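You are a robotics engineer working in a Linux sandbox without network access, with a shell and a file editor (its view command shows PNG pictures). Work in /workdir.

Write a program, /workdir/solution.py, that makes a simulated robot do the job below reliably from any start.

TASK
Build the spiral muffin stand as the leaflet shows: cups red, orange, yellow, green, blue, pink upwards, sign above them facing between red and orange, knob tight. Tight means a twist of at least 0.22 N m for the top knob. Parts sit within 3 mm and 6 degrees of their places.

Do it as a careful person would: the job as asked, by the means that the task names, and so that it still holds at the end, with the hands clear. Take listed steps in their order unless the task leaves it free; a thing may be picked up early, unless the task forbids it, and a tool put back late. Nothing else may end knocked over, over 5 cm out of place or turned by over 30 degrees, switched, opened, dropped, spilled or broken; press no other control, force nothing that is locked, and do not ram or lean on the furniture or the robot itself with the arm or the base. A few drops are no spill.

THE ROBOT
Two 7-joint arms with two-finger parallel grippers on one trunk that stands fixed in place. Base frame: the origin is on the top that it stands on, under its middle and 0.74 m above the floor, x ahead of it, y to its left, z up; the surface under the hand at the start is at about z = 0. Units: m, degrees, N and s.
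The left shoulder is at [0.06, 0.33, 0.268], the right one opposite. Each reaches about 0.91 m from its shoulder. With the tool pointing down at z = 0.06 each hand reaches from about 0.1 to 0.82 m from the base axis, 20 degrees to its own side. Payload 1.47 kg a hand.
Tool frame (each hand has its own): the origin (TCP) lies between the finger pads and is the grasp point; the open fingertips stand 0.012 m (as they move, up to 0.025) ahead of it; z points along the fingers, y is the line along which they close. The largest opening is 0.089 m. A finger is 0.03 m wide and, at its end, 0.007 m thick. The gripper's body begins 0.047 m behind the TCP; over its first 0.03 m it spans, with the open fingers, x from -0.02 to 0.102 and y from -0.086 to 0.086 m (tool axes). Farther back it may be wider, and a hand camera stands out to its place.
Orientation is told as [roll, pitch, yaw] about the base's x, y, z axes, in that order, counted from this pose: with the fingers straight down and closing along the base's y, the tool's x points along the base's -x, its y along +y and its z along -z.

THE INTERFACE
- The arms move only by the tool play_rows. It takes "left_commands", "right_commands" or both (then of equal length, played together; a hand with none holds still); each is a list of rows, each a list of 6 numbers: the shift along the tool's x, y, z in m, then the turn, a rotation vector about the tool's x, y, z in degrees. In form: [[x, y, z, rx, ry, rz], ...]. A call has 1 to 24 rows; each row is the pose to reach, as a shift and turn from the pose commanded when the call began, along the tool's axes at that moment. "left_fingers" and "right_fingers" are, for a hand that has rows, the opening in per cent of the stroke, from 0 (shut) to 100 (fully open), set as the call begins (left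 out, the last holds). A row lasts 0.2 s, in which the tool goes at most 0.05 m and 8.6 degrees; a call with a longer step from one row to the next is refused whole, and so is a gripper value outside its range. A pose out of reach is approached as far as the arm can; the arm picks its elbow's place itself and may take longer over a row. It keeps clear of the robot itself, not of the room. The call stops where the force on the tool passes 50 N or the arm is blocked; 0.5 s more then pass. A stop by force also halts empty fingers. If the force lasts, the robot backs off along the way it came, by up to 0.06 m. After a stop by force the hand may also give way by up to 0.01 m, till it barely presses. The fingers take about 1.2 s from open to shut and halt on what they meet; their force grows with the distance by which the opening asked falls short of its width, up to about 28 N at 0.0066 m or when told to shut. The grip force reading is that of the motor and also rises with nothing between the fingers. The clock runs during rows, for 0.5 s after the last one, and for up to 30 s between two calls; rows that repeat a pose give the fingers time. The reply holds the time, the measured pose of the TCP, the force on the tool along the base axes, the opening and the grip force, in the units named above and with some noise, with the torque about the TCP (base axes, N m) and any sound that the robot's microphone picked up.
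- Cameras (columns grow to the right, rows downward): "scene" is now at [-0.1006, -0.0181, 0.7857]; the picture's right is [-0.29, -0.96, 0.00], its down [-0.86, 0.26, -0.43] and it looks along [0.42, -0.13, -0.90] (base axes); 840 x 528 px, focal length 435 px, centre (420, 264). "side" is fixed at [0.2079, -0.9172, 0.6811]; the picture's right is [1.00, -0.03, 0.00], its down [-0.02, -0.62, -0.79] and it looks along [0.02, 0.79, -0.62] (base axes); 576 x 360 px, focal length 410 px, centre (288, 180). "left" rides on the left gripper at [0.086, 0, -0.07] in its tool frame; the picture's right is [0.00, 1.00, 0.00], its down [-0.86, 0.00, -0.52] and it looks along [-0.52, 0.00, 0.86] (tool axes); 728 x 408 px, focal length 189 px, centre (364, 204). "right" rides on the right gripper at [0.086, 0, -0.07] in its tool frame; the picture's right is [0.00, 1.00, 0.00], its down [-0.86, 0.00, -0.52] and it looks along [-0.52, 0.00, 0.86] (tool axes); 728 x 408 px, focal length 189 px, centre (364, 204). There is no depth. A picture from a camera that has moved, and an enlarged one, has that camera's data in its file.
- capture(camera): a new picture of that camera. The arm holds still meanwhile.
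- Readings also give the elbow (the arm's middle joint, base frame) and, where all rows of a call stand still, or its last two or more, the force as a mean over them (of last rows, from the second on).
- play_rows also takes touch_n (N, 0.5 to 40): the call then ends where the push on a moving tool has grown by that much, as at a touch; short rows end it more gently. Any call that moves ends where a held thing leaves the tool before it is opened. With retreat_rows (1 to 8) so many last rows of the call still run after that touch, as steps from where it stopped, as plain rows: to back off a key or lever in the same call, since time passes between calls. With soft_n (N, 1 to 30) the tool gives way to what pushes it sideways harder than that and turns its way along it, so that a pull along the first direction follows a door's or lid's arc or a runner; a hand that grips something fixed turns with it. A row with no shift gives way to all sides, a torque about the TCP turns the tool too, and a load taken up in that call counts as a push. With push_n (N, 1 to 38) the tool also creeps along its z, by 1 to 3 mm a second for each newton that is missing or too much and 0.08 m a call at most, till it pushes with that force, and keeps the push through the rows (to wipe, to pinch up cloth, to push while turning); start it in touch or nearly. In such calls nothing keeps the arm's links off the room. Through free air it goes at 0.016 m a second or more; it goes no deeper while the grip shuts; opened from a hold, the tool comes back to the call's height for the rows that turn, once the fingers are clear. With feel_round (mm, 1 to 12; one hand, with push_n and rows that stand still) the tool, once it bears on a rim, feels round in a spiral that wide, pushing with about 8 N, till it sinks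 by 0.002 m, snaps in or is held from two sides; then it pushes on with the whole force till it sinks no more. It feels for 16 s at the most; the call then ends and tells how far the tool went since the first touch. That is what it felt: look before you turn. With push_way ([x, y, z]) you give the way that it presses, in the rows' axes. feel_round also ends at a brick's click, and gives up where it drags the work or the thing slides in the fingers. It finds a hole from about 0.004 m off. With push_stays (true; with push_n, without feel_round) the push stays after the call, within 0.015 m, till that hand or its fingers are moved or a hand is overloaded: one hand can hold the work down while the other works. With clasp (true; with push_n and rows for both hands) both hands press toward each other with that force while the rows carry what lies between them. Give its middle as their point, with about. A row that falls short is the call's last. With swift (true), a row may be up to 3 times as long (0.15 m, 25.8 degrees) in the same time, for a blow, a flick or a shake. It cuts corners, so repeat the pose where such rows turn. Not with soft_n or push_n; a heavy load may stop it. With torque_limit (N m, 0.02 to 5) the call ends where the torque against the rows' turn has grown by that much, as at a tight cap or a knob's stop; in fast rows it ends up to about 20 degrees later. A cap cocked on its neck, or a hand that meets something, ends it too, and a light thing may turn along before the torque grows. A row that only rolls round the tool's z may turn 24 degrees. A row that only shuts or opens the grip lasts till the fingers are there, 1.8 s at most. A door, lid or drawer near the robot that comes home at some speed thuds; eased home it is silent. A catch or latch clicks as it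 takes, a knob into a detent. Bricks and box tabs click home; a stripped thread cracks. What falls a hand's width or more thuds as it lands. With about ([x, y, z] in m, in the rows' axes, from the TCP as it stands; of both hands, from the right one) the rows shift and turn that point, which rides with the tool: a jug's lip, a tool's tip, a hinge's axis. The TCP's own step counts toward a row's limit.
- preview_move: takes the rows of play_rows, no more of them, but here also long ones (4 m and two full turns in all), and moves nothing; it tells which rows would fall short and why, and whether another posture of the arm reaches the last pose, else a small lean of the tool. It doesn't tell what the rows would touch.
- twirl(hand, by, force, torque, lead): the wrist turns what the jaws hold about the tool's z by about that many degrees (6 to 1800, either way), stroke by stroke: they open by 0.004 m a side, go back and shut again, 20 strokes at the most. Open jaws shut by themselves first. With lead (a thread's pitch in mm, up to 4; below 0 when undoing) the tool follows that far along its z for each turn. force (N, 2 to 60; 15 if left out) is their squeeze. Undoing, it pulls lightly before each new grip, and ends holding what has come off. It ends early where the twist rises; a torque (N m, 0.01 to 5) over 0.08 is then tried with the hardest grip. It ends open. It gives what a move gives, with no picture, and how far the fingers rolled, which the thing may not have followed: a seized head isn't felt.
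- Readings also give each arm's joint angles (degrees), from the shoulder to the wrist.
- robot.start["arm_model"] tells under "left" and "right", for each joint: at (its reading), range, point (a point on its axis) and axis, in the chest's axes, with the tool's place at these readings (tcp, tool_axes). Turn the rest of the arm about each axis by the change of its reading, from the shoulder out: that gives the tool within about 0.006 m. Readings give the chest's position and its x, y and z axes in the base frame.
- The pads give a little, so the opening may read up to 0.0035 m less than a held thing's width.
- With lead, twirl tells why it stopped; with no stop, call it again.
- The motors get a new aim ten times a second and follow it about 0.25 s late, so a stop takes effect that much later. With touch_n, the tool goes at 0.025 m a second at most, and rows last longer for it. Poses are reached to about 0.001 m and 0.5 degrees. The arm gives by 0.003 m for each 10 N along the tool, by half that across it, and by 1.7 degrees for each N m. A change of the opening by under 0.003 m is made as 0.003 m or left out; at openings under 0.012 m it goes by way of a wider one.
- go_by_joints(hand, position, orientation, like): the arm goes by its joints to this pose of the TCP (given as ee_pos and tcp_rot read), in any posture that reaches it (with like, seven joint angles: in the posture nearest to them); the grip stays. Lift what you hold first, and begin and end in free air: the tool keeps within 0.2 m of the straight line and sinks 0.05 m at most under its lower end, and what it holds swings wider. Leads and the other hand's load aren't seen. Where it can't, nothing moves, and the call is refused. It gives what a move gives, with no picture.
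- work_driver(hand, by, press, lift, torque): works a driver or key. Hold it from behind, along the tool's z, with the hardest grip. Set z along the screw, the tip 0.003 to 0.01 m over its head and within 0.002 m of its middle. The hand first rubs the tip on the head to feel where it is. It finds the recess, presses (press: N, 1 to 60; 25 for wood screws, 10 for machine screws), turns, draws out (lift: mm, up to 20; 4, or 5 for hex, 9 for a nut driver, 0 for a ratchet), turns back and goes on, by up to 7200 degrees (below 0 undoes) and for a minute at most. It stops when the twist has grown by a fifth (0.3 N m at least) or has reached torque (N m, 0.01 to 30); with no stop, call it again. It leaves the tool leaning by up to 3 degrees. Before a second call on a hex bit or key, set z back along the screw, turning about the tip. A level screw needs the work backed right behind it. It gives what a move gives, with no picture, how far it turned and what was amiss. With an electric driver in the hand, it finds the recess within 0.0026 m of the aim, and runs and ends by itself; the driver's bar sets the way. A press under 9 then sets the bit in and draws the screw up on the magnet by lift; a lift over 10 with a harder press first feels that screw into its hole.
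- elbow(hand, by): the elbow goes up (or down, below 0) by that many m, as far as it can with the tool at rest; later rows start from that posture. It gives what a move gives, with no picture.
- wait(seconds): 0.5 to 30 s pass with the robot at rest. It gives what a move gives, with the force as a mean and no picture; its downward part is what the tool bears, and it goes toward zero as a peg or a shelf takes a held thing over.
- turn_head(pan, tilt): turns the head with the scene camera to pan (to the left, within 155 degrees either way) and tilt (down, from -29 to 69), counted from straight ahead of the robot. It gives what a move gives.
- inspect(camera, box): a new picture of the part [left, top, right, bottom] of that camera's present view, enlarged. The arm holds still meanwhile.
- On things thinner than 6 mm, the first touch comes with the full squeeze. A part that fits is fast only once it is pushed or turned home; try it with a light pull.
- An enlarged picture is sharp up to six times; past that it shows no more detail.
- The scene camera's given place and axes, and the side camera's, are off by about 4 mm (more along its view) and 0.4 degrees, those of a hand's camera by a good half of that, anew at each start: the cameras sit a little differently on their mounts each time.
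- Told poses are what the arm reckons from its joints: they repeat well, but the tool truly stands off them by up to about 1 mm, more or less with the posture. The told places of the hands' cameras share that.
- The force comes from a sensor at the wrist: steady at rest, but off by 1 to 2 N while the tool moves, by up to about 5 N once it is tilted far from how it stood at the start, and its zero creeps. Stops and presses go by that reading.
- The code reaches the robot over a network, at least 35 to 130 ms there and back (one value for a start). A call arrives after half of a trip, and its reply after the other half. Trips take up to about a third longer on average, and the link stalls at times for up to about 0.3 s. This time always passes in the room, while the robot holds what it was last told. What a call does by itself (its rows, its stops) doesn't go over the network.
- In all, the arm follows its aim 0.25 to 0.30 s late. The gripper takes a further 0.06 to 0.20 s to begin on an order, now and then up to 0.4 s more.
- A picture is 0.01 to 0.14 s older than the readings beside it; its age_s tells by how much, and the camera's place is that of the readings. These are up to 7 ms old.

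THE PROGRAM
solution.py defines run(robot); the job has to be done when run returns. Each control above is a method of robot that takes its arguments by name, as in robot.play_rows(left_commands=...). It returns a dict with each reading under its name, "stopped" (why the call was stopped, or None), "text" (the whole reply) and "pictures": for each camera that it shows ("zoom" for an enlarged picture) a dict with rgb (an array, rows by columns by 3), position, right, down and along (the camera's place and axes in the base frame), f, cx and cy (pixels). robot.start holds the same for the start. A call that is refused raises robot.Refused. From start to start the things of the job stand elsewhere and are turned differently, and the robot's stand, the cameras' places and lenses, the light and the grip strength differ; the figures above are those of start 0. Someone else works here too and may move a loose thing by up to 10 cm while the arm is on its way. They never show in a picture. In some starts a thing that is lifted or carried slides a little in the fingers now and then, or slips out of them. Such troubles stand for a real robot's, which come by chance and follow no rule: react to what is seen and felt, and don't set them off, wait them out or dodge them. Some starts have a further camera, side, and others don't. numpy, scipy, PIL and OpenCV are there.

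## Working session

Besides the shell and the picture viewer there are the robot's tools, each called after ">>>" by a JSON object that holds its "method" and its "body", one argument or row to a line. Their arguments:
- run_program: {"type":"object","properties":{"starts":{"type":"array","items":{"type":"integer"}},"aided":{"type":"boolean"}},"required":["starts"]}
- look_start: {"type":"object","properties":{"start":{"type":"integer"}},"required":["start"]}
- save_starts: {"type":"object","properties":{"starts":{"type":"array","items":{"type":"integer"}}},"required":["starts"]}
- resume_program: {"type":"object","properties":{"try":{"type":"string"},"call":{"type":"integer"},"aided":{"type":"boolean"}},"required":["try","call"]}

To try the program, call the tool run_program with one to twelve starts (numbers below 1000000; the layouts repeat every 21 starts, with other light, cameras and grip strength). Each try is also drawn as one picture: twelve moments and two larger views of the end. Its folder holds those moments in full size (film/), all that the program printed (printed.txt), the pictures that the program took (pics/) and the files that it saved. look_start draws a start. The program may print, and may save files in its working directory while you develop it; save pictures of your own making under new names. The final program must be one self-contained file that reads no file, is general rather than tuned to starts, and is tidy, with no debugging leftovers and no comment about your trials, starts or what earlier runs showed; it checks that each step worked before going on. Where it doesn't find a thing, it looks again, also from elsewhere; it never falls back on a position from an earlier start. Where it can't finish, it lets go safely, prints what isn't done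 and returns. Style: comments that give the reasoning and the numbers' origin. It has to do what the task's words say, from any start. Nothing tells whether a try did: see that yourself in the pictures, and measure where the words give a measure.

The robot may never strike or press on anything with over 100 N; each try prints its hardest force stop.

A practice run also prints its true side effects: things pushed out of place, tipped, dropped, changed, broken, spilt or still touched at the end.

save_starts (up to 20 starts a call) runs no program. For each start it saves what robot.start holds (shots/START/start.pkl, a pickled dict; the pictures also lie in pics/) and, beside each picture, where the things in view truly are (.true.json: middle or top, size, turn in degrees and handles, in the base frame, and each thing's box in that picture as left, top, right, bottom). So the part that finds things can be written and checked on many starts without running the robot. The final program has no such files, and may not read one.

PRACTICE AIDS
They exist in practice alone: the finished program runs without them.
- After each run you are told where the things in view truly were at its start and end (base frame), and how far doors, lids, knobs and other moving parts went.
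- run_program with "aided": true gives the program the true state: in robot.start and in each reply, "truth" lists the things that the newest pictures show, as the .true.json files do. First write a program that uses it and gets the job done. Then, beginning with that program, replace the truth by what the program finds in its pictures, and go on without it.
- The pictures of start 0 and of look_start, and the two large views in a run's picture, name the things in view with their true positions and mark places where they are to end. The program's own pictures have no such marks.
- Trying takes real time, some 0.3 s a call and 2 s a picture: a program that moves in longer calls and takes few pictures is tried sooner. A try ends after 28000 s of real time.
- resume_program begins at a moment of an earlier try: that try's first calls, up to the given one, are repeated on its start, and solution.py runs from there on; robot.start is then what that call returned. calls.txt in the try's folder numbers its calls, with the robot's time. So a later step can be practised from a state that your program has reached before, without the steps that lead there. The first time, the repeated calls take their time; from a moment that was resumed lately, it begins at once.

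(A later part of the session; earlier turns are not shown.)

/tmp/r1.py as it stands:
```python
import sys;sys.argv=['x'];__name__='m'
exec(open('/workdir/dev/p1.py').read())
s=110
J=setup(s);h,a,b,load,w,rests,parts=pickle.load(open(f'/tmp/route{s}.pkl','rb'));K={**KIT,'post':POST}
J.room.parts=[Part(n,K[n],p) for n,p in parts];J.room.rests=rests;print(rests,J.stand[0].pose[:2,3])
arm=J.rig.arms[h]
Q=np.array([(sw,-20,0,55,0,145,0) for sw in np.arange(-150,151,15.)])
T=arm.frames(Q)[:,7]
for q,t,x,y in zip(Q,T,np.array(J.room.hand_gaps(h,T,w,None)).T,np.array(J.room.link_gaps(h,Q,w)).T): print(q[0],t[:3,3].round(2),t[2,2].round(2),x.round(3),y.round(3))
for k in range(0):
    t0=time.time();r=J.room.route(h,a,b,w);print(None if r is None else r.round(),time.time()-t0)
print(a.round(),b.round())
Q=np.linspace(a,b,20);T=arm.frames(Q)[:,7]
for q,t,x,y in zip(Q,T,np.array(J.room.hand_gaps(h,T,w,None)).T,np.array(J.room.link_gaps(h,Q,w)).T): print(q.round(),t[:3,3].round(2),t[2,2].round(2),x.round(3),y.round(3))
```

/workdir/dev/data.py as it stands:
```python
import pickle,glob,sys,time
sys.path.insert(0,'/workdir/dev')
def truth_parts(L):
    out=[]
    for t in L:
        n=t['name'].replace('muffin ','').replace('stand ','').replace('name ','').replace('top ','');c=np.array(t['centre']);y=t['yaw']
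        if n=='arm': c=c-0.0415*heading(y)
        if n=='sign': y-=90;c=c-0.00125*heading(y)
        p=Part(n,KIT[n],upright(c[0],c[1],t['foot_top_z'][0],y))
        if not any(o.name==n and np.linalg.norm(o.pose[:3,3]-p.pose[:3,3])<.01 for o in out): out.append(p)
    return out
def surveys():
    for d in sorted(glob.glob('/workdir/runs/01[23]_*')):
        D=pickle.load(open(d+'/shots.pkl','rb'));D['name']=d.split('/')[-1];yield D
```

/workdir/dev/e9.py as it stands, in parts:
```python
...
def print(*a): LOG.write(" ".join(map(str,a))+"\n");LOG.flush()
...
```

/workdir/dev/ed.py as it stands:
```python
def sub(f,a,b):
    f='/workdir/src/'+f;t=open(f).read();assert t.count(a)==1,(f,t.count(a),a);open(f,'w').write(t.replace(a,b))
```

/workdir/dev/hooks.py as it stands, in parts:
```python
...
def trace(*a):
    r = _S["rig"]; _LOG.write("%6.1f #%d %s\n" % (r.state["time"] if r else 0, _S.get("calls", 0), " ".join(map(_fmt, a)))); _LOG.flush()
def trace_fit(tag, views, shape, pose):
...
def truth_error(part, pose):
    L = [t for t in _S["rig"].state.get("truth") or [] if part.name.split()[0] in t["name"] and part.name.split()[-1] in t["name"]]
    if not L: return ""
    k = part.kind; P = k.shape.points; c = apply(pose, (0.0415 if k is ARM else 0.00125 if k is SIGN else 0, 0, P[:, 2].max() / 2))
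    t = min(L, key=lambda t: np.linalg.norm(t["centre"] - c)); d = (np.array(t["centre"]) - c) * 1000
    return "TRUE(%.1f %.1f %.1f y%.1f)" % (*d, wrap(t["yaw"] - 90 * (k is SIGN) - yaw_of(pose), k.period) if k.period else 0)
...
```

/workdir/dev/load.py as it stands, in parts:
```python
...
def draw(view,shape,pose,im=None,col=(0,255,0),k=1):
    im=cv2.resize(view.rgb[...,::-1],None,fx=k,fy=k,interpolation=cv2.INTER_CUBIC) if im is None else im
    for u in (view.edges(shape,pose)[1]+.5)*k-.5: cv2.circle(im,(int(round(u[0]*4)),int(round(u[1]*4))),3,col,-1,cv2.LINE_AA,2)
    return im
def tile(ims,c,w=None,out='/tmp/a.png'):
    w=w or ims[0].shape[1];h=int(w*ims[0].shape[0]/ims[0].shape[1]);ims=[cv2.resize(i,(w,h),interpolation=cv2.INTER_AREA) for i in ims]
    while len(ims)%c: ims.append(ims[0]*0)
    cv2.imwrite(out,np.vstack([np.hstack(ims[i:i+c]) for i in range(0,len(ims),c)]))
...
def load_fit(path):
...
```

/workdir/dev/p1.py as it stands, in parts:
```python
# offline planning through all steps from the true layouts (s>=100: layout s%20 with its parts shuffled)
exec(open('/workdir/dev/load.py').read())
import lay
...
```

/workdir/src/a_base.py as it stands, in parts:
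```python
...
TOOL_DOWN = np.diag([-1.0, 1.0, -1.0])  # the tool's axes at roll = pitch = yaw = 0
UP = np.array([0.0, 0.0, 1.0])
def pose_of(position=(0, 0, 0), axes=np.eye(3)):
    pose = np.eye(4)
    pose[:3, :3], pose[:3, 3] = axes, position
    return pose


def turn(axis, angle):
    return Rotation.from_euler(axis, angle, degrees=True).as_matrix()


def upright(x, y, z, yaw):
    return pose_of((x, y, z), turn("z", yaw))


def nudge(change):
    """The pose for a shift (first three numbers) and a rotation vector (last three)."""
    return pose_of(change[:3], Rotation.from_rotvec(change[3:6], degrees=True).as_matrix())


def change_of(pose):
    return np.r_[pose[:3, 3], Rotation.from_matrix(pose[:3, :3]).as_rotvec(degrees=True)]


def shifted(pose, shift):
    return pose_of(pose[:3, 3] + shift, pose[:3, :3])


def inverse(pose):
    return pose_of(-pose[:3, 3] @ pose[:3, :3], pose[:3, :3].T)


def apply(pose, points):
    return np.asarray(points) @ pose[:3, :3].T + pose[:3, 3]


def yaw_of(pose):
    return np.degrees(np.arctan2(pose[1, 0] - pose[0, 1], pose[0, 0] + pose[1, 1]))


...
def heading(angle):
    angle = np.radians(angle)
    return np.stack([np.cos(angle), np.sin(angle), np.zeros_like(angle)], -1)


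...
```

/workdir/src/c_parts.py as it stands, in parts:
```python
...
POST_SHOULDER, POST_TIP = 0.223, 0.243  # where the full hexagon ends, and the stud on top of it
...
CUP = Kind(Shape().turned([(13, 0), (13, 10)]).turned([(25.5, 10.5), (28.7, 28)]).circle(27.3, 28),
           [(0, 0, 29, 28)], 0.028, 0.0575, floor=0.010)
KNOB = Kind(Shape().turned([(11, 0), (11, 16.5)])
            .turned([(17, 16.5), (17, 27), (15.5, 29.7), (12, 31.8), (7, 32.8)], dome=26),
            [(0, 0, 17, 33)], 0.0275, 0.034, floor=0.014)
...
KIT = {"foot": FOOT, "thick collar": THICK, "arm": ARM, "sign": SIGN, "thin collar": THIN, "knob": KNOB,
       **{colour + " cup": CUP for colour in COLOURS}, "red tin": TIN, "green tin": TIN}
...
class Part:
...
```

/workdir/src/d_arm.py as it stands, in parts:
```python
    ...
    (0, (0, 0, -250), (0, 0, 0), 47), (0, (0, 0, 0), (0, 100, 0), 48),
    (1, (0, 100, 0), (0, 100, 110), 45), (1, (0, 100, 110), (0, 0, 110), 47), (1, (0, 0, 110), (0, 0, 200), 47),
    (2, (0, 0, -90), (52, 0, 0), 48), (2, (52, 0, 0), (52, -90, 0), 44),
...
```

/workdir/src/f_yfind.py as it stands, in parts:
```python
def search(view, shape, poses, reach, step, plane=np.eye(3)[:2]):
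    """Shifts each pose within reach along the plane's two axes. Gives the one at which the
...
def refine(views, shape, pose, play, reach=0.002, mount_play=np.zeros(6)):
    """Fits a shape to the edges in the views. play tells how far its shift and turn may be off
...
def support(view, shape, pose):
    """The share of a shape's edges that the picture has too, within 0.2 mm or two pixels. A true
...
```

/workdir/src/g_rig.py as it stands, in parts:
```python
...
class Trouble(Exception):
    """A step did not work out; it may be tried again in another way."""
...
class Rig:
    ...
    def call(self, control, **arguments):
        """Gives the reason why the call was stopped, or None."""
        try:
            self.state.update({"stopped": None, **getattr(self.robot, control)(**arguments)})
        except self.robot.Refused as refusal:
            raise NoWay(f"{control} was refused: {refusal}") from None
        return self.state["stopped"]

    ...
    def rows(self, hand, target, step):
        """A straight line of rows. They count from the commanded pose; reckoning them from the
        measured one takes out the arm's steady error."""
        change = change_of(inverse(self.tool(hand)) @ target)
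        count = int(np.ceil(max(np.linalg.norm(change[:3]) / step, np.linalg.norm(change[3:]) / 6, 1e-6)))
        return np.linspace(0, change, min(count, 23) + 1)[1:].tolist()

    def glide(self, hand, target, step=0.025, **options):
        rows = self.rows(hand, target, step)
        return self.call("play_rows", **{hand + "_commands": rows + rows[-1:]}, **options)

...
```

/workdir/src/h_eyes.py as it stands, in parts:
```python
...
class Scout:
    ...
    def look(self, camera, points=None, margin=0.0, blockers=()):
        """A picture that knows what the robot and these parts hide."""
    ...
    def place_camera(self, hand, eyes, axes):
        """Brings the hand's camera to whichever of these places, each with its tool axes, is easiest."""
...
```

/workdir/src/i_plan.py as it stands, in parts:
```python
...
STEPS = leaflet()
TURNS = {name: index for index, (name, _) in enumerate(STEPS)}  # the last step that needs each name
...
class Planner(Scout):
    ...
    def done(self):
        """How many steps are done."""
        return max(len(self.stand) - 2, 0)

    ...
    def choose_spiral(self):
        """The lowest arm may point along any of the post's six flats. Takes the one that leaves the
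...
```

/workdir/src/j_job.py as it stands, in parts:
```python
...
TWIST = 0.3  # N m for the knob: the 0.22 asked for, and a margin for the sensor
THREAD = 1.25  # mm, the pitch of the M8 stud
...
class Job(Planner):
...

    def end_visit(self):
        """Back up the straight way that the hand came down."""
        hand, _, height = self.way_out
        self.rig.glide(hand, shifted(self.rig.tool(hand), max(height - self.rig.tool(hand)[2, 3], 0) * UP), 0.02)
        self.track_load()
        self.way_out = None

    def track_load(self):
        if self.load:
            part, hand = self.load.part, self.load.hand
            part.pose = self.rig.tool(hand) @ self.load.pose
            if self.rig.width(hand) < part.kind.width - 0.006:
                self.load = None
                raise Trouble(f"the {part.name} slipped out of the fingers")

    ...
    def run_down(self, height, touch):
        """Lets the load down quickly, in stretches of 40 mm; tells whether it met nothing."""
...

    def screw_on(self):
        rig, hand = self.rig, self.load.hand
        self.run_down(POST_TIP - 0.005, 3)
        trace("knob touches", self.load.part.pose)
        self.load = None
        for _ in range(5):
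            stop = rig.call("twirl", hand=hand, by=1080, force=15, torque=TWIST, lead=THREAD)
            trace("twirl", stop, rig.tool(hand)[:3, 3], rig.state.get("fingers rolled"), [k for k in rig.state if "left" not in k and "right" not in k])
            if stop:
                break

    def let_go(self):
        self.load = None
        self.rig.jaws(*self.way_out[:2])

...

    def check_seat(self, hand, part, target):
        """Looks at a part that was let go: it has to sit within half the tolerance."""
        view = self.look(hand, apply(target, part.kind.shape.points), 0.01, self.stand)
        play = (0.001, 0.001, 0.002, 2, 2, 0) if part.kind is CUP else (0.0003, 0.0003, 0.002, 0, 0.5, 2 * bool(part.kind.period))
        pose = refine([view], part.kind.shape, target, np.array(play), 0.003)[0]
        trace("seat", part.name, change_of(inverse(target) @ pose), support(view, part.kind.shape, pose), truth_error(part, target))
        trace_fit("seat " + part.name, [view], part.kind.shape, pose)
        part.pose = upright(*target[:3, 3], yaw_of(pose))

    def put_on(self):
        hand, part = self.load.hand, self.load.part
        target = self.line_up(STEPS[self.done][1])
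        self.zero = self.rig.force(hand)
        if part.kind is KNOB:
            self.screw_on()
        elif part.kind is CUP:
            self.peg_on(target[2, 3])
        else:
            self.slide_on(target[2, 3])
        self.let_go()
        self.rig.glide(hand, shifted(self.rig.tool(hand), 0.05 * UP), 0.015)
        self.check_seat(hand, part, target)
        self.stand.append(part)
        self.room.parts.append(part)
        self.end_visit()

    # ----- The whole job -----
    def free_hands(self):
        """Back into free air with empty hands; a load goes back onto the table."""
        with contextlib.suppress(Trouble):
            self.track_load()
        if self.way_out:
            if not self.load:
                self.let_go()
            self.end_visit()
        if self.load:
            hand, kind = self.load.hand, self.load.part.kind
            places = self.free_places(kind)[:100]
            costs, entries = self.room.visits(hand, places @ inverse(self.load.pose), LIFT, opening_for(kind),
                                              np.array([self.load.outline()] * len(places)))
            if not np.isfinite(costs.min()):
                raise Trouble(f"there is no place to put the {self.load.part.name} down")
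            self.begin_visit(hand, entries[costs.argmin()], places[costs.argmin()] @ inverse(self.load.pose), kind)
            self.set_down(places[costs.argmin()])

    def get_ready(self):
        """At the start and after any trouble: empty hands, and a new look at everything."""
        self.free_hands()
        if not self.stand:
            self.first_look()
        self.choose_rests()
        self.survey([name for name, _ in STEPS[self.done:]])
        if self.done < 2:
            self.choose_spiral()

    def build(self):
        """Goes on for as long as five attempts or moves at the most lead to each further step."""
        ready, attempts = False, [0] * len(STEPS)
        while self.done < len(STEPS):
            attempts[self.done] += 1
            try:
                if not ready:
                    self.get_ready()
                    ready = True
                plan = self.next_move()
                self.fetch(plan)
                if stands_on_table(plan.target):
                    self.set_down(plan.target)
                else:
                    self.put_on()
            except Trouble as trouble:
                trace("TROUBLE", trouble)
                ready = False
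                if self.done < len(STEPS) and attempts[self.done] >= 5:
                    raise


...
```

```bash
cd /workdir; python - <<'EOF'
exec(open('/workdir/dev/ed.py').read())
sub('d_arm.py','(1, (0, 100, 0), (0, 100, 110), 45)','(1, (0, 100, 30), (0, 100, 110), 45)')
EOF
sed -i 's/range(0)/range(2)/' /tmp/r1.py; python /tmp/r1.py | sed -n 23,32p; grep -h "twirl\|knob touches" runs/0[12][0-9]*/log.txt | cut -c1-260 | tail -24
```

```text
[[  14.  -52.    7.  140.    5.   92. -145.]
 [-135.  -20.    0.   55.    0.  145.    0.]] 0.026515483856201172
[[  14.  -52.    7.  140.    5.   92. -145.]
 [-135.  -20.    0.   55.    0.  145.    0.]] 0.026288509368896484
[  14.  -52.    7.  140.    5.   92. -145.] [-135.  -20.    0.   55.    0.  145.    0.]
[  14.  -52.    7.  140.    5.   92. -145.] [0.26 0.23 0.33] -1.0 [0.04 0.04] [0.04 0.04]
[   6.  -50.    7.  136.    5.   94. -137.] [0.27 0.26 0.35] -1.0 [0.04 0.04] [0.04 0.04]
[  -2.  -49.    6.  131.    5.   97. -130.] [0.28 0.29 0.37] -1.0 [0.04 0.04] [0.04 0.04]
[ -10.  -47.    6.  127.    5.  100. -122.] [0.28 0.32 0.4 ] -1.0 [0.04 0.04] [0.04 0.04]
[ -18.  -45.    5.  122.    4.  103. -114.] [0.28 0.35 0.42] -1.0 [0.04 0.04] [0.04 0.04]
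1048.3 #742 knob touches <276.0 -91.8 243.1 y-4.0 l0.2>
1113.2 #743 twirl None [0.2751 -0.091 0.278] : 0.0461
1176.8 #744 twirl None [0.2749 -0.0913 0.2759] h: 0.0461
1215.0 #745    STOP twirl the twist at the wrist rose to the torque asked for
1215.0 #745 twirl the twist at the wrist rose to the torque asked for [0.2744 -0.0915 0.2761] 0.1, 0.0, 55.2, 0.0, 144.9, 0.1]
1037.6 #736 knob touches <286.7 -197.7 243.3 y-31.3 l0.3>
1103.9 #737 twirl None [0.285 -0.1988 0.2784] 0508
1168.0 #738 twirl None [0.2848 -0.1986 0.2747] .0488
1205.3 #739    STOP twirl the twist at the wrist rose to the torque asked for
1205.3 #739 twirl the twist at the wrist rose to the torque asked for [0.2847 -0.1987 0.2739] , 31.1, 144.5, 24.4, 85.4, 122.8]
1341.3 #964 knob touches <289.1 -201.4 237.9 y-29.5 l0.4>
1409.0 #965 twirl None [0.2895 -0.2003 0.2713] 1080 ['stopped', 'text', 'time', 'chest position', 'chest axes', 'head pan, tilt', 'truth', 'pictures', 'arm_model', 'taken', '2.95 times; it has an f, cx and cy of its own', '5.24 times; it has an f, cx and cy of
1476.4 #966 twirl None [0.2888 -0.2007 0.2668] 1010 ['stopped', 'text', 'time', 'chest position', 'chest axes', 'head pan, tilt', 'truth', 'pictures', 'arm_model', 'taken', '2.95 times; it has an f, cx and cy of its own', '5.24 times; it has an f, cx and cy of
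1501.8 #967    STOP twirl the twist at the wrist rose to the torque asked for
1501.8 #967 twirl the twist at the wrist rose to the torque asked for [0.2896 -0.2009 0.2671] 133 ['stopped', 'text', 'time', 'chest position', 'chest axes', 'head pan, tilt', 'truth', 'pictures', 'arm_model', 'taken', '2.95 times; it has an f, cx and cy of it
1196.3 #866 knob touches <289.8 -0.4 237.7 y-30.1 l0.2>
1263.5 #867 twirl None [0.2895 0.0003 0.2712] 1060 ['stopped', 'text', 'time', 'chest position', 'chest axes', 'head pan, tilt', 'truth', 'pictures', 'arm_model', 'taken', '2.94 times; it has an f, cx and cy of its own', '5.23 times; it has an f, cx and cy of 
1328.9 #868 twirl None [0.2898 0.0005 0.2678] 900 ['stopped', 'text', 'time', 'chest position', 'chest axes', 'head pan, tilt', 'truth', 'pictures', 'arm_model', 'taken', '2.94 times; it has an f, cx and cy of its own', '5.23 times; it has an f, cx and cy of i
1366.3 #869    STOP twirl the twist at the wrist rose to the torque asked for
1366.3 #869 twirl the twist at the wrist rose to the torque asked for [0.2897 -0 0.2661] 308 ['stopped', 'text', 'time', 'chest position', 'chest axes', 'head pan, tilt', 'truth', 'pictures', 'arm_model', 'taken', '2.94 times; it has an f, cx and cy of its own
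```

```bash
cd /workdir; cat > /tmp/e3.py <<'EOF'
exec(open('/workdir/dev/ed.py').read())
sub('j_job.py','''    def end_visit(self):
        """Back up the straight way that the hand came down."""
        hand, _, height = self.way_out
        self.rig.glide(hand, shifted(self.rig.tool(hand), max(height - self.rig.tool(hand)[2, 3], 0) * UP), 0.02)
        self.track_load()
        self.way_out = None
''','''    def end_visit(self, **options):
        """Back up the straight way that the hand came down."""
        hand, _, height = self.way_out
        tool = self.rig.tool(hand)
        stop = self.rig.glide(hand, shifted(tool, max(height - tool[2, 3], 0) * UP), 0.02, **options)
        self.track_load()
        if stop:
            raise Trouble(f"the {hand} hand was stopped on its way up: {stop}")
        self.way_out = None
''')
t=open('/workdir/src/j_job.py').read()
a=t.index('    def screw_on(');b=t.index('    def let_go(')
t=t[:a]+'''    def screw_on(self):
        """Sets the knob on the stud and turns it, three turns at a time; about six bring it home."""
        hand = self.load.hand
        self.run_down(POST_TIP - 0.005, 3)
        trace("knob touches", self.load.part.pose)
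        self.load = None
        for _ in range(6):
            stop = self.rig.call("twirl", hand=hand, by=1080, force=15, torque=TWIST, lead=THREAD)
            trace("twirl", stop, self.rig.tool(hand)[:3, 3], self.rig.state.get("fingers rolled"))
            if stop and "rose to the torque" in stop:
                return
        raise Trouble("the knob does not get tight")

'''+t[b:]
a=t.index('    def check_seat(');b=t.index('    def put_on(')
t=t[:a]+'''    def check_seat(self, hand, part, target):
        """Looks whether a part sits within the 3 mm and 6 degrees allowed; if so its step is done."""
        shape, view = part.kind.shape, self.look(hand, apply(target, part.kind.shape.points), 0.01, self.stand)
        play = (0.001, 0.001, 0.002, 2, 2, 0) if part.kind is CUP else (0.0003, 0.0003, 0.002, 0, 0.5, 2 * bool(part.kind.period))
        pose = refine([view], shape, target, np.array(play), 0.003)[0]
        shift, angle = np.linalg.norm(change_of(inverse(target) @ pose).reshape(2, 3), axis=1)
        trace("seat", part.name, change_of(inverse(target) @ pose), support(view, shape, pose), truth_error(part, target))
        trace_fit("seat " + part.name, [view], shape, pose)
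        if support(view, shape, pose) < 0.35 or shift > 0.003 or angle > 6:
            raise Trouble(f"the {part.name} is not seen in its place")
        part.pose = upright(*target[:3, 3], yaw_of(pose))
        self.stand.append(part)
        self.room.parts.append(part)

'''+t[b:]
open('/workdir/src/j_job.py','w').write(t)
sub('j_job.py','''        self.check_seat(hand, part, target)
        self.stand.append(part)
        self.room.parts.append(part)
        self.end_visit()
''','''        self.check_seat(hand, part, target)
        self.end_visit()
''')
sub('j_job.py','''        with contextlib.suppress(Trouble):
            self.track_load()
        if self.way_out:
            if not self.load:
                self.let_go()
            self.end_visit()
''','''        with contextlib.suppress(Trouble):
            self.track_load()
            if self.way_out and self.load:
                self.end_visit(touch_n=12)  # what sticks on the post is left there, or the stand would be lifted
        if self.way_out:
            self.let_go()
            self.end_visit()
''')
sub('j_job.py','''    def get_ready(self):''','''    def recount(self):
        """If the next part is missing from the table, it may have slid into its place on the stand."""
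        name, place = STEPS[self.done]
        if name != "knob" and sum(part.name == name for part in self.loose) <= TURNS[name] - self.done:
            target, ways = self.stand[0].pose @ place, np.arange(0, 360, 30.0)
            eyes = target[:3, 3] * (1, 1, 0) - 0.12 * heading(ways) + 0.35 * UP
            for hand in sorted(self.calibrated):
                if self.place_camera(hand, eyes, [turn("z", way) @ TOOL_DOWN for way in ways]):
                    with contextlib.suppress(Trouble):
                        return self.check_seat(hand, Part(name, KIT[name], target), target)

    def get_ready(self):''')
sub('j_job.py','''        if self.done < 2:
            self.choose_spiral()
''','''        self.recount()
        if self.done < 2:
            self.choose_spiral()
''')
sub('j_job.py','five attempts','six attempts');sub('j_job.py','>= 5:','>= 6:')
EOF
python /tmp/e3.py; tail -5 dev/load.py; ls runs/021_start18 | head -8; python - <<'EOF'
import glob,pickle
n=0
for f in sorted(glob.glob('/workdir/runs/0[12][0-9]_*/fit*.pkl')):
    D=pickle.load(open(f,'rb'))
    if D['tag'].startswith('held'): n+=1; print(f[14:],D['tag'],len(D['views']),end='; ') if n%12==0 else 0
print(n)
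EOF
```

```text
    for d in D['views']:
        t=d['told'];v=View(dict(rgb=cv2.imdecode(d['rgb'],1),f=d['f'],cx=d['centre'][0]+.5,cy=d['centre'][1]+.5,position=t[:3,3],right=t[:3,0],down=t[:3,1],along=t[:3,2]),d['camera'],wood=d['wood'])
        v.pose=d['pose'];v.balls=d['balls'];v.blockers=[(sh(n),p) for n,p in d['blockers']];V.append(v)
    G=Group([],np.eye(4));G.members=[(sh(n),p) for n,p in D['members']]
    D.update(views=V,shape=G);return D
calls.txt
film
film.png
fit001.jpg
fit002.jpg
fit003.jpg
fit004.jpg
fit005.jpg
017_start0/fit034.pkl held arm 2; 017_start0/fit121.pkl held thin collar 2; 017_start5/fit057.pkl held arm 2; 017_start9/fit095.pkl held green cup 2; 021_start1/fit063.pkl held arm 2; 021_start14/fit086.pkl held red cup 2; 021_start18/fit039.pkl held arm 2; 021_start18/fit131.pkl held knob 2; 96
```

```bash
cd /workdir; cat > dev/h1.py <<'EOF'
exec(open('/workdir/dev/load.py').read())
R=np.random.default_rng(1);rows=[]
def fit(own,shape,frame,period):
    play=np.array([0.0005,0.0003,0.0005,0.1,0.3,0.3*bool(period)])
    pivots=[frame@pose_of(axes=turn("y",a)) for a in range(-15,16,3)]
    slid=search(own[0],shape,pivots,0.009,0.0006,np.eye(3)[::2])[1]
    fits=[refine(own,shape,frame,play)[0],refine(own,shape,slid,play*(3,1,3,1,6,1))[0]]
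    return fits,[np.mean([support(v,shape,f) for v in own]) for f in fits]
for f in sorted(_g.glob('/workdir/runs/0[12][0-9]_*/fit*.pkl')):
    if not pickle.load(open(f,'rb'))['tag'].startswith('held'): continue
    D=load_fit(f);k=KIT[D['tag'][5:]];out=f[14:28]+' %-12s'%D['tag'][5:]
    if k is KNOB and 0: continue
    for d in (np.zeros(6),np.r_[R.uniform(-.006,.006),0,R.uniform(-.006,.006),0,R.uniform(-10,10),0]):
        t0=time.time();fits,sup=fit(D['views'],D['shape'],D['pose']@nudge(d),k.period)
        e=[change_of(inverse(D['pose'])@x) for x in fits]
        out+=' | d %4.1f %5.1f'%(np.linalg.norm(d[:3])*1e3,d[4])+''.join('  s%.2f e%4.1f %5.1f'%(s,np.linalg.norm(x[:3])*1e3,x[4]) for s,x in zip(sup,e))
        rows.append((np.any(d),sup[0],sup[1],np.linalg.norm(e[1][:3])*1e3,abs(e[1][4]),np.linalg.norm(e[0][:3])*1e3,abs(e[0][4])))
    r=rows[-2:]
    if r[0][2]>r[0][1]+.03 or r[1][3]>1 or r[1][4]>1.5 or r[1][2]<r[1][1]+.1: print(out,'%.1fs'%(time.time()-t0))
A=np.array(rows);print(len(A)//2,'no slide gain max',(A[::2,2]-A[::2,1]).max(),'min support',A[::2,1].min(),'slide err',np.percentile(A[1::2,3],[50,90,100]),np.percentile(A[1::2,4],[50,90,100]))
EOF
python dev/h1.py
```

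```text
014_start18/fi arm          | d  0.0   0.0  s0.45 e 0.3  -0.0  s0.52 e 1.4  -0.1 | d  5.8  -1.5  s0.47 e 5.6  -1.4  s0.53 e 3.2  -1.1 0.2s
015_start18/fi arm          | d  0.0   0.0  s0.59 e 0.6   0.0  s0.78 e 2.7   0.1 | d  4.0  -3.9  s0.26 e 4.1  -4.1  s0.58 e 1.9   1.4 0.2s
015_start18/fi arm          | d  0.0   0.0  s0.60 e 0.8  -0.0  s0.60 e 2.0   0.1 | d  4.4  -1.9  s0.25 e 4.7  -1.8  s0.62 e 3.7   0.4 0.2s
015_start18/fi arm          | d  0.0   0.0  s0.58 e 0.7   0.2  s0.54 e 1.0   1.0 | d  4.6   5.0  s0.38 e 3.9   4.7  s0.53 e 2.1   1.5 0.2s
015_start18/fi arm          | d  0.0   0.0  s0.53 e 0.6   0.2  s0.55 e 1.3   0.3 | d  2.6   9.6  s0.28 e 2.6   9.5  s0.54 e 1.1   0.4 0.2s
015_start18/fi arm          | d  0.0   0.0  s0.59 e 0.9   0.1  s0.72 e 3.4   0.6 | d  6.2   0.8  s0.22 e 6.6   0.5  s0.72 e 3.4   0.7 0.2s
017_start0/fit arm          | d  0.0   0.0  s0.63 e 0.2   0.0  s0.63 e 0.2   0.0 | d  3.6   8.3  s0.34 e 3.8   8.4  s0.62 e 3.0   0.2 0.2s
017_start0/fit arm          | d  0.0   0.0  s0.64 e 1.1  -0.0  s0.78 e 4.3   0.1 | d  5.5   7.1  s0.38 e 5.5   7.1  s0.80 e 4.2  -0.0 0.2s
017_start0/fit arm          | d  0.0   0.0  s0.73 e 0.7   0.0  s0.75 e 1.8  -0.0 | d  3.1   6.8  s0.37 e 2.8   6.8  s0.74 e 2.0  -0.0 0.2s
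017_start0/fit arm          | d  0.0   0.0  s0.67 e 0.7   0.0  s0.71 e 3.4   0.1 | d  0.2   5.1  s0.39 e 0.2   5.3  s0.71 e 3.3   0.0 0.2s
017_start0/fit green cup    | d  0.0   0.0  s0.78 e 1.2   0.0  s0.72 e 2.9  -0.2 | d  6.3  -0.6  s0.33 e 6.4  -0.7  s0.73 e 3.3  -0.5 0.2s
017_start0/fit pink cup     | d  0.0   0.0  s0.66 e 0.9  -0.2  s0.74 e 1.7  -0.0 | d  4.8  -4.4  s0.24 e 4.7  -4.5  s0.62 e 0.4  -0.8 0.2s
017_start0/fit knob         | d  0.0   0.0  s0.78 e 0.1   0.1  s0.79 e 1.4   2.2 | d  4.8   1.8  s0.41 e 4.6   1.8  s0.78 e 1.4   2.0 0.1s
017_start18/fi arm          | d  0.0   0.0  s0.60 e 0.5  -0.1  s0.59 e 1.6   0.3 | d  6.1   3.2  s0.21 e 5.6   3.2  s0.59 e 1.6   0.4 0.2s
017_start18/fi arm          | d  0.0   0.0  s0.75 e 0.2   0.0  s0.66 e 0.9   2.8 | d  4.4  -5.8  s0.35 e 4.3  -5.8  s0.70 e 1.0   2.9 0.2s
017_start18/fi arm          | d  0.0   0.0  s0.66 e 0.4   0.1  s0.62 e 3.7   0.8 | d  4.3  -3.7  s0.30 e 4.2  -3.6  s0.66 e 0.6   1.6 0.2s
017_start5/fit arm          | d  0.0   0.0  s0.50 e 0.2   0.1  s0.68 e 3.4   0.8 | d  5.0  -2.4  s0.37 e 4.9  -2.2  s0.68 e 3.1   0.9 0.2s
017_start5/fit arm          | d  0.0   0.0  s0.60 e 0.2  -0.0  s0.60 e 0.2   0.0 | d  3.3  -1.4  s0.43 e 1.7  -1.2  s0.60 e 2.9   0.8 0.2s
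017_start5/fit arm          | d  0.0   0.0  s0.60 e 0.3   0.2  s0.66 e 1.9   0.7 | d  4.7   6.2  s0.25 e 4.5   6.6  s0.65 e 0.9   1.0 0.2s
017_start5/fit arm          | d  0.0   0.0  s0.67 e 0.8  -0.1  s0.66 e 1.2  -0.1 | d  6.7  -4.9  s0.29 e 6.4  -4.8  s0.61 e 1.4   0.3 0.2s
017_start9/fit arm          | d  0.0   0.0  s0.59 e 0.2   0.1  s0.59 e 0.4   0.2 | d  5.0  -2.5  s0.29 e 5.0  -2.7  s0.61 e 3.1   0.7 0.2s
017_start9/fit arm          | d  0.0   0.0  s0.50 e 0.8  -0.1  s0.57 e 7.6  -0.2 | d  2.2  -0.9  s0.42 e 1.0  -0.9  s0.58 e 3.8   1.0 0.2s
017_start9/fit arm          | d  0.0   0.0  s0.66 e 0.7   0.0  s0.66 e 1.3   0.2 | d  4.2   4.5  s0.28 e 4.0   4.5  s0.69 e 2.0   0.1 0.2s
017_start9/fit arm          | d  0.0   0.0  s0.53 e 0.5   0.1  s0.64 e12.3   6.6 | d  1.7  -2.6  s0.37 e 1.4  -2.3  s0.64 e11.7   6.6 0.2s
017_start9/fit arm          | d  0.0   0.0  s0.55 e 0.1   0.1  s0.82 e 1.4   6.0 | d  5.9  -4.3  s0.26 e 5.2  -4.4  s0.81 e 3.4   8.9 0.2s
017_start9/fit sign         | d  0.0   0.0  s0.80 e 0.6   0.0  s0.83 e 1.2   0.1 | d  5.7  -4.1  s0.53 e 5.4  -3.8  s0.82 e 1.2   0.3 0.2s
017_start9/fit thin collar  | d  0.0   0.0  s0.72 e 0.5   0.1  s0.80 e 1.4   0.0 | d  6.1   4.7  s0.28 e 5.9   4.6  s0.79 e 1.8  -0.5 0.1s
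017_start9/fit knob         | d  0.0   0.0  s0.83 e 0.4   0.2  s0.86 e 0.2   1.7 | d  4.0  -5.4  s0.46 e 3.1  -5.5  s0.88 e 0.3   1.3 0.1s
021_start1/fit thick collar | d  0.0   0.0  s0.81 e 0.6   0.1  s0.86 e 3.0  -0.2 | d  4.3   9.5  s0.41 e 4.5   9.4  s0.86 e 3.0  -0.2 0.1s
021_start1/fit arm          | d  0.0   0.0  s0.64 e 0.4  -0.0  s0.64 e 3.3   0.3 | d  6.9   5.2  s0.17 e 6.7   5.2  s0.67 e 1.5  -0.0 0.2s
021_start1/fit arm          | d  0.0   0.0  s0.55 e 0.2   0.3  s0.54 e13.0   5.3 | d  2.4  -2.4  s0.39 e 2.6  -2.1  s0.56 e 1.3   1.0 0.2s
021_start1/fit arm          | d  0.0   0.0  s0.64 e 0.3  -0.0  s0.77 e 1.9   0.0 | d  1.4  -9.7  s0.34 e 1.3  -9.6  s0.74 e 0.9  -0.0 0.2s
021_start1/fit yellow cup   | d  0.0   0.0  s0.82 e 0.3  -0.0  s0.82 e 0.7  -0.1 | d  6.6   7.0  s0.33 e 6.1   6.9  s0.83 e 1.0  -0.2 0.2s
021_start14/fi arm          | d  0.0   0.0  s0.61 e 0.4   0.1  s0.66 e 1.2   0.9 | d  1.7  -0.5  s0.61 e 0.6  -0.4  s0.66 e 1.1   0.9 0.2s
021_start14/fi arm          | d  0.0   0.0  s0.60 e 0.6  -0.1  s0.57 e 1.8  -0.2 | d  5.2   2.0  s0.32 e 4.6   2.2  s0.55 e 8.7   1.9 0.2s
021_start14/fi arm          | d  0.0   0.0  s0.50 e 0.6  -0.1  s0.54 e 1.4  -0.4 | d  7.5   0.8  s0.14 e 7.8   0.8  s0.50 e 1.9  -0.0 0.2s
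021_start14/fi red cup      | d  0.0   0.0  s0.80 e 0.8  -0.0  s0.80 e 1.1   0.1 | d  3.3   2.2  s0.48 e 2.5   2.2  s0.81 e 1.1   0.0 0.2s
021_start14/fi pink cup     | d  0.0   0.0  s0.65 e 1.1  -0.1  s0.57 e 2.3  -4.2 | d  6.7  -6.2  s0.13 e 6.1  -6.2  s0.52 e 1.6  -2.8 0.2s
021_start14/fi sign         | d  0.0   0.0  s0.31 e 0.4   0.1  s0.79 e 5.8  -0.4 | d  0.7   9.1  s0.34 e 0.6   9.0  s0.78 e 6.0  -0.4 0.2s
021_start14/fi thin collar  | d  0.0   0.0  s0.77 e 0.8   0.2  s0.78 e 1.8   0.2 | d  6.5   3.4  s0.32 e 5.8   3.4  s0.78 e 1.7   0.2 0.1s
021_start14/fi knob         | d  0.0   0.0  s0.80 e 0.5   0.1  s0.87 e 1.1   1.2 | d  6.7  -9.5  s0.23 e 7.1  -9.6  s0.88 e 1.0   1.8 0.1s
021_start18/fi arm          | d  0.0   0.0  s0.65 e 0.6  -0.0  s0.66 e 1.4   0.0 | d  3.1  -4.7  s0.41 e 2.5  -4.7  s0.65 e 2.8   0.3 0.2s
021_start18/fi arm          | d  0.0   0.0  s0.69 e 0.4   0.0  s0.68 e 2.2   3.2 | d  5.5   4.8  s0.32 e 4.9   4.8  s0.66 e 3.9   8.2 0.2s
021_start18/fi arm          | d  0.0   0.0  s0.66 e 0.1  -0.0  s0.66 e 0.2  -0.1 | d  5.9  -8.4  s0.29 e 5.4  -8.4  s0.54 e 1.9   0.3 0.2s
021_start18/fi arm          | d  0.0   0.0  s0.72 e 0.6   0.1  s0.60 e 5.1   6.9 | d  3.6  -0.7  s0.43 e 3.3  -0.6  s0.61 e 5.4   3.1 0.2s
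021_start18/fi sign         | d  0.0   0.0  s0.78 e 0.5   0.1  s0.78 e 1.5   0.6 | d  4.7  -8.2  s0.62 e 3.0  -8.3  s0.77 e 1.7   0.9 0.2s
96 no slide gain max 0.47495214425684695 min support 0.3148567729406053 slide err [ 0.90304035  3.3518944  11.67447879] [0.23881258 1.51231818 8.9440862 ]
```

```bash
cd /workdir; grep -h "in hand" runs/017_start9/log.txt runs/021_start14/log.txt runs/017_start0/log.txt | cut -c1-150; sed -i 's/    if r\[0\]\[2\]>r\[0\]\[1\]+.03.*/    if r[0][2]>r[0][1]+.07: print(f[14:],D["tag"],"%.2f %.2f"%r[0][1:3],(change_of(inverse(D["pose"])@fit(D["views"],D["shape"],D["pose"],k.period)[0][1])*(1e3,1e3,1e3,1,1,1)).round(1),"sight",unit(apply(inverse(D["pose"]),D["views"][0].pose[:3,3])).round(2))/' dev/h1.py; python dev/h1.py
```

```text
 118.4 #83 in hand thick collar [0.07 0.11 0.14 mm 0.01 0.07 0.00] 0.865 0.0361 TRUE(0.8 -0.2 0.3 y0.5)
 257.8 #161 in hand arm [0.81 0.04 -0.12 mm 0.01 0.01 -0.06] 0.6241 0.0299 TRUE(-0.1 0.0 -0.1 y-0.0)
 331.5 #211 in hand arm [0.51 -0.37 0.11 mm 0.06 -0.17 -0.02] 0.4408 0.0299 TRUE(-1.2 1.0 -1.0 y-0.0)
 393.9 #254 in hand arm [0.45 -0.64 -0.22 mm -0.02 0.09 -0.02] 0.6439 0.0297 TRUE(-1.8 -0.7 -0.4 y-0.8)
 452.4 #295 in hand arm [0.22 -0.38 0.06 mm -0.01 0.17 0.00] 0.5 0.0293 TRUE(-1.6 0.7 -0.0 y1.0)
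 511.0 #339 in hand arm [0.08 -0.35 0.38 mm -0.01 0.13 0.00] 0.5227 0.0299 TRUE(-0.3 -0.6 -5.9 y0.9)
 593.4 #405 in hand arm [-0.12 -0.04 -0.48 mm -0.15 0.21 0.36] 0.4829 0.0297 TRUE(1.5 -0.5 -0.3 y-0.1)
 653.5 #447 in hand red cup [0.44 -1.20 0.06 mm 0.01 -0.03 0.00] 0.8142 0.0561 TRUE(-1.8 0.4 0.5 y0.0)
 709.7 #485 in hand orange cup [-1.47 -0.26 -0.24 mm -0.01 -0.36 0.00] 0.5877 0.0572 TRUE(0.2 -0.6 1.0 y0.0)
 763.2 #522 in hand yellow cup [0.34 1.15 -0.01 mm 0.01 0.00 -0.00] 0.7789 0.0572 TRUE(-0.2 -1.6 -0.2 y0.0)
 808.1 #555 in hand green cup [0.33 1.00 -0.06 mm -0.03 0.10 0.00] 0.8833 0.0561 TRUE(-0.5 -1.2 0.2 y0.0)
 856.8 #592 in hand blue cup [0.61 0.73 0.45 mm 0.00 -0.19 -0.00] 0.8051 0.0576 TRUE(-0.2 -0.4 -0.5 y0.0)
 905.3 #628 in hand pink cup [0.42 -1.41 -0.20 mm -0.04 0.09 -0.00] 0.8055 0.0563 TRUE(-1.5 1.5 -0.0 y0.0)
 947.9 #663 in hand sign [0.53 0.74 -0.69 mm -0.01 0.04 0.18] 0.7677 0.0328 TRUE(0.2 -1.2 -0.9 y0.4)
 993.2 #701 in hand thin collar [0.41 1.46 -0.79 mm 0.01 0.16 0.00] 0.5793 0.0288 TRUE(-0.2 -0.2 -0.0 y0.1)
1034.0 #733 in hand knob [-0.35 -0.64 0.80 mm -0.00 0.12 0.00] 0.5683 0.0337 
 208.4 #131 in hand thick collar [-0.28 0.08 -0.06 mm 0.01 -0.04 0.00] 0.8457 0.0348 TRUE(0.6 0.7 0.2 y1.5)
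 284.1 #183 in hand arm [0.60 -0.39 0.06 mm -0.01 0.05 0.05] 0.5412 0.0296 TRUE(0.5 2.3 0.0 y-0.4)
 346.4 #228 in hand arm [0.68 -0.03 0.20 mm 0.01 0.15 -0.48] 0.6634 0.03 TRUE(1.3 1.0 0.3 y-1.5)
 442.7 #296 in hand arm [0.80 0.12 0.06 mm 0.02 0.10 0.12] 0.5661 0.0296 TRUE(2.4 -0.6 0.3 y0.4)
 507.5 #347 in hand arm [-0.33 0.34 0.04 mm 0.01 0.12 0.13] 0.5064 0.03 TRUE(1.3 -2.1 -0.2 y0.4)
 671.6 #458 in hand arm [0.68 -0.26 0.34 mm -0.03 -0.04 0.06] 0.5908 0.0296 TRUE(0.2 -0.8 0.1 y-0.3)
 768.6 #525 in hand arm [-0.44 0.47 0.19 mm 0.02 -0.04 -0.09] 0.4416 0.03 TRUE(1.4 -1.1 -0.2 y0.8)
 827.0 #567 in hand red cup [-0.29 1.06 -0.06 mm 0.01 -0.30 -0.00] 0.6623 0.0572 TRUE(2.4 -1.4 0.5 y0.0)
 880.6 #606 in hand orange cup [0.39 -1.06 0.08 mm -0.04 -0.10 0.00] 0.8362 0.0576 TRUE(2.1 -0.2 -0.1 y0.0)
 933.2 #647 in hand yellow cup [-0.22 -0.82 0.09 mm 0.02 -0.05 0.00] 0.7803 0.0576 TRUE(0.5 1.0 0.3 y0.0)
 980.8 #685 in hand green cup [-0.26 -0.78 -0.17 mm 0.03 -0.01 -0.00] 0.759 0.0576 TRUE(-0.0 2.2 0.4 y0.0)
1079.9 #766 in hand blue cup [1.00 0.64 0.63 mm -0.03 0.01 -0.00] 0.671 0.0576 TRUE(-0.2 0.1 0.4 y0.0)
1128.2 #807 in hand pink cup [0.45 -0.56 -0.50 mm -0.02 -0.03 -0.00] 0.4051 0.0576 TRUE(0.7 -0.7 0.3 y0.0)
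1177.6 #846 in hand sign [0.17 -0.29 0.72 mm -0.00 0.18 0.02] 0.3194 0.0328 TRUE(0.2 -1.2 0.1 y0.4)
1285.7 #922 in hand thin collar [1.01 -1.46 -0.32 mm -0.01 0.21 0.01] 0.6667 0.03 TRUE(1.7 -0.4 0.1 y0.2)
1337.1 #961 in hand knob [0.52 0.08 0.50 mm -0.00 -0.03 0.00] 0.6073 0.0336 
 120.7 #84 in hand thick collar [0.19 -0.27 -0.42 mm -0.01 -0.15 0.00] 0.8207 0.0348 TRUE(0.4 -0.0 -0.0 y0.5)
 191.6 #129 in hand arm [-0.36 0.02 -0.17 mm 0.08 -0.07 -0.29] 0.5819 0.0296 TRUE(1.0 -1.9 -0.1 y0.3)
 286.2 #199 in hand arm [0.16 -0.38 -0.37 mm -0.03 0.20 0.21] 0.681 0.0296 TRUE(1.2 1.0 0.4 y0.4)
 356.0 #247 in hand arm [0.60 -0.13 -0.04 mm 0.01 -0.07 -0.09] 0.5599 0.0296 TRUE(1.6 1.3 0.1 y-0.7)
 421.3 #291 in hand arm [0.88 0.27 0.22 mm -0.00 0.07 0.14] 0.4808 0.0299 TRUE(-1.6 -0.1 0.3 y-0.5)
 487.0 #338 in hand arm [1.08 -0.13 -0.47 mm 0.01 0.09 -0.11] 0.6676 0.0296 TRUE(-0.0 -0.2 0.3 y0.5)
 551.8 #384 in hand arm [0.83 -0.50 -0.22 mm 0.02 -0.12 -0.45] 0.5531 0.0296 TRUE(-0.3 0.8 0.1 y-0.7)
 623.0 #432 in hand red cup [0.71 -0.23 -0.55 mm -0.01 0.04 0.00] 0.8108 0.0559 TRUE(0.4 -0.0 0.1 y0.0)
 688.0 #477 in hand orange cup [-0.21 0.43 0.46 mm 0.01 -0.20 -0.00] 0.8403 0.0568 TRUE(1.4 0.4 0.5 y0.0)
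 740.7 #514 in hand yellow cup [-0.07 -1.16 -0.33 mm 0.01 0.04 -0.00] 0.5781 0.0571 TRUE(-0.6 1.2 0.0 y0.0)
 787.9 #548 in hand green cup [0.43 -0.55 0.27 mm -0.02 0.42 -0.00] 0.6109 0.0576 TRUE(0.9 -0.9 0.5 y0.0)
 841.3 #585 in hand blue cup [-0.15 -0.19 -0.72 mm -0.00 -0.00 0.00] 0.855 0.0571 TRUE(0.4 0.1 -0.2 y0.0)
 900.6 #627 in hand pink cup [-0.04 0.57 -0.35 mm 0.04 -0.17 -0.00] 0.4947 0.0564 TRUE(1.2 -0.8 0.0 y0.0)
 949.0 #665 in hand sign [-1.13 1.30 -1.13 mm 0.07 0.07 0.04] 0.7775 0.0328 TRUE(0.6 -1.5 -0.1 y-0.4)
 995.5 #702 in hand thin collar [0.36 1.11 -0.39 mm 0.01 0.07 -0.00] 0.7381 0.0287 TRUE(0.9 -0.3 0.4 y0.3)
1044.5 #739 in hand knob [0.06 -0.22 -0.04 mm 0.00 0.18 -0.00] 0.7204 0.034 
015_start18/fit033.pkl held arm 0.59 0.78 [ 2.5  0.8 -0.4  0.   0.1  0.1] sight [-0.99  0.    0.14]
015_start18/fit061.pkl held arm 0.59 0.72 [ 3.4 -0.1 -0.6 -0.   0.6 -0. ] sight [-0.99 -0.01  0.15]
017_start0/fit048.pkl held arm 0.64 0.78 [ 4.2  0.1 -0.6 -0.   0.1  0. ] sight [-0.99  0.01  0.13]
017_start0/fit107.pkl held pink cup 0.66 0.74 [-1.2  0.7  1.   0.  -0.   0. ] sight [-0.75  0.01  0.66]
017_start5/fit036.pkl held arm 0.50 0.68 [ 3.2  0.1 -1.   0.   0.8 -0. ] sight [-0.99  0.01  0.14]
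017_start9/fit036.pkl held arm 0.50 0.57 [ 7.4 -0.  -1.7  0.  -0.2 -0.1] sight [-0.99  0.    0.11]
017_start9/fit051.pkl held arm 0.53 0.64 [12.1 -0.3 -2.2  0.   6.6  0. ] sight [-0.99 -0.    0.11]
017_start9/fit058.pkl held arm 0.55 0.82 [ 1.2 -0.  -0.7 -0.   6.   0. ] sight [-0.99  0.01  0.1 ]
017_start9/fit123.pkl held thin collar 0.72 0.80 [ 0.9  0.1 -1.  -0.   0.   0. ] sight [-0.7   0.01  0.71]
021_start1/fit056.pkl held arm 0.64 0.77 [ 1.9 -0.  -0.3 -0.   0.  -0.2] sight [-0.99  0.    0.13]
021_start14/fit128.pkl held sign 0.31 0.79 [ 5.5 -1.1 -1.7 -0.  -0.4 -0. ] sight [-0.97  0.    0.23]
96 no slide gain max 0.47495214425684695 min support 0.3148567729406053 slide err [ 0.90304035  3.3518944  11.67447879] [0.23881258 1.51231818 8.9440862 ]
```

```bash
cd /workdir; cat > /tmp/h2.py <<'EOF'
exec(open('/workdir/dev/load.py').read())
ims=[]
for f,d in (('021_start14/fit128',[5.5,-1.1,-1.7,0,-.4,0]),('017_start0/fit048',[4.2,.1,-.6,0,.1,0]),('017_start9/fit058',[1.2,0,-.7,0,6,0])):
    D=load_fit('/workdir/runs/'+f+'.pkl');v=D['views'][1]
    for x in (np.zeros(6),np.array(d)*(1e-3,1e-3,1e-3,1,1,1)): ims.append(draw(v,D['shape'],D['pose']@nudge(x)))
tile(ims,2)
EOF
python /tmp/h2.py
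```

```text
(no output)
```

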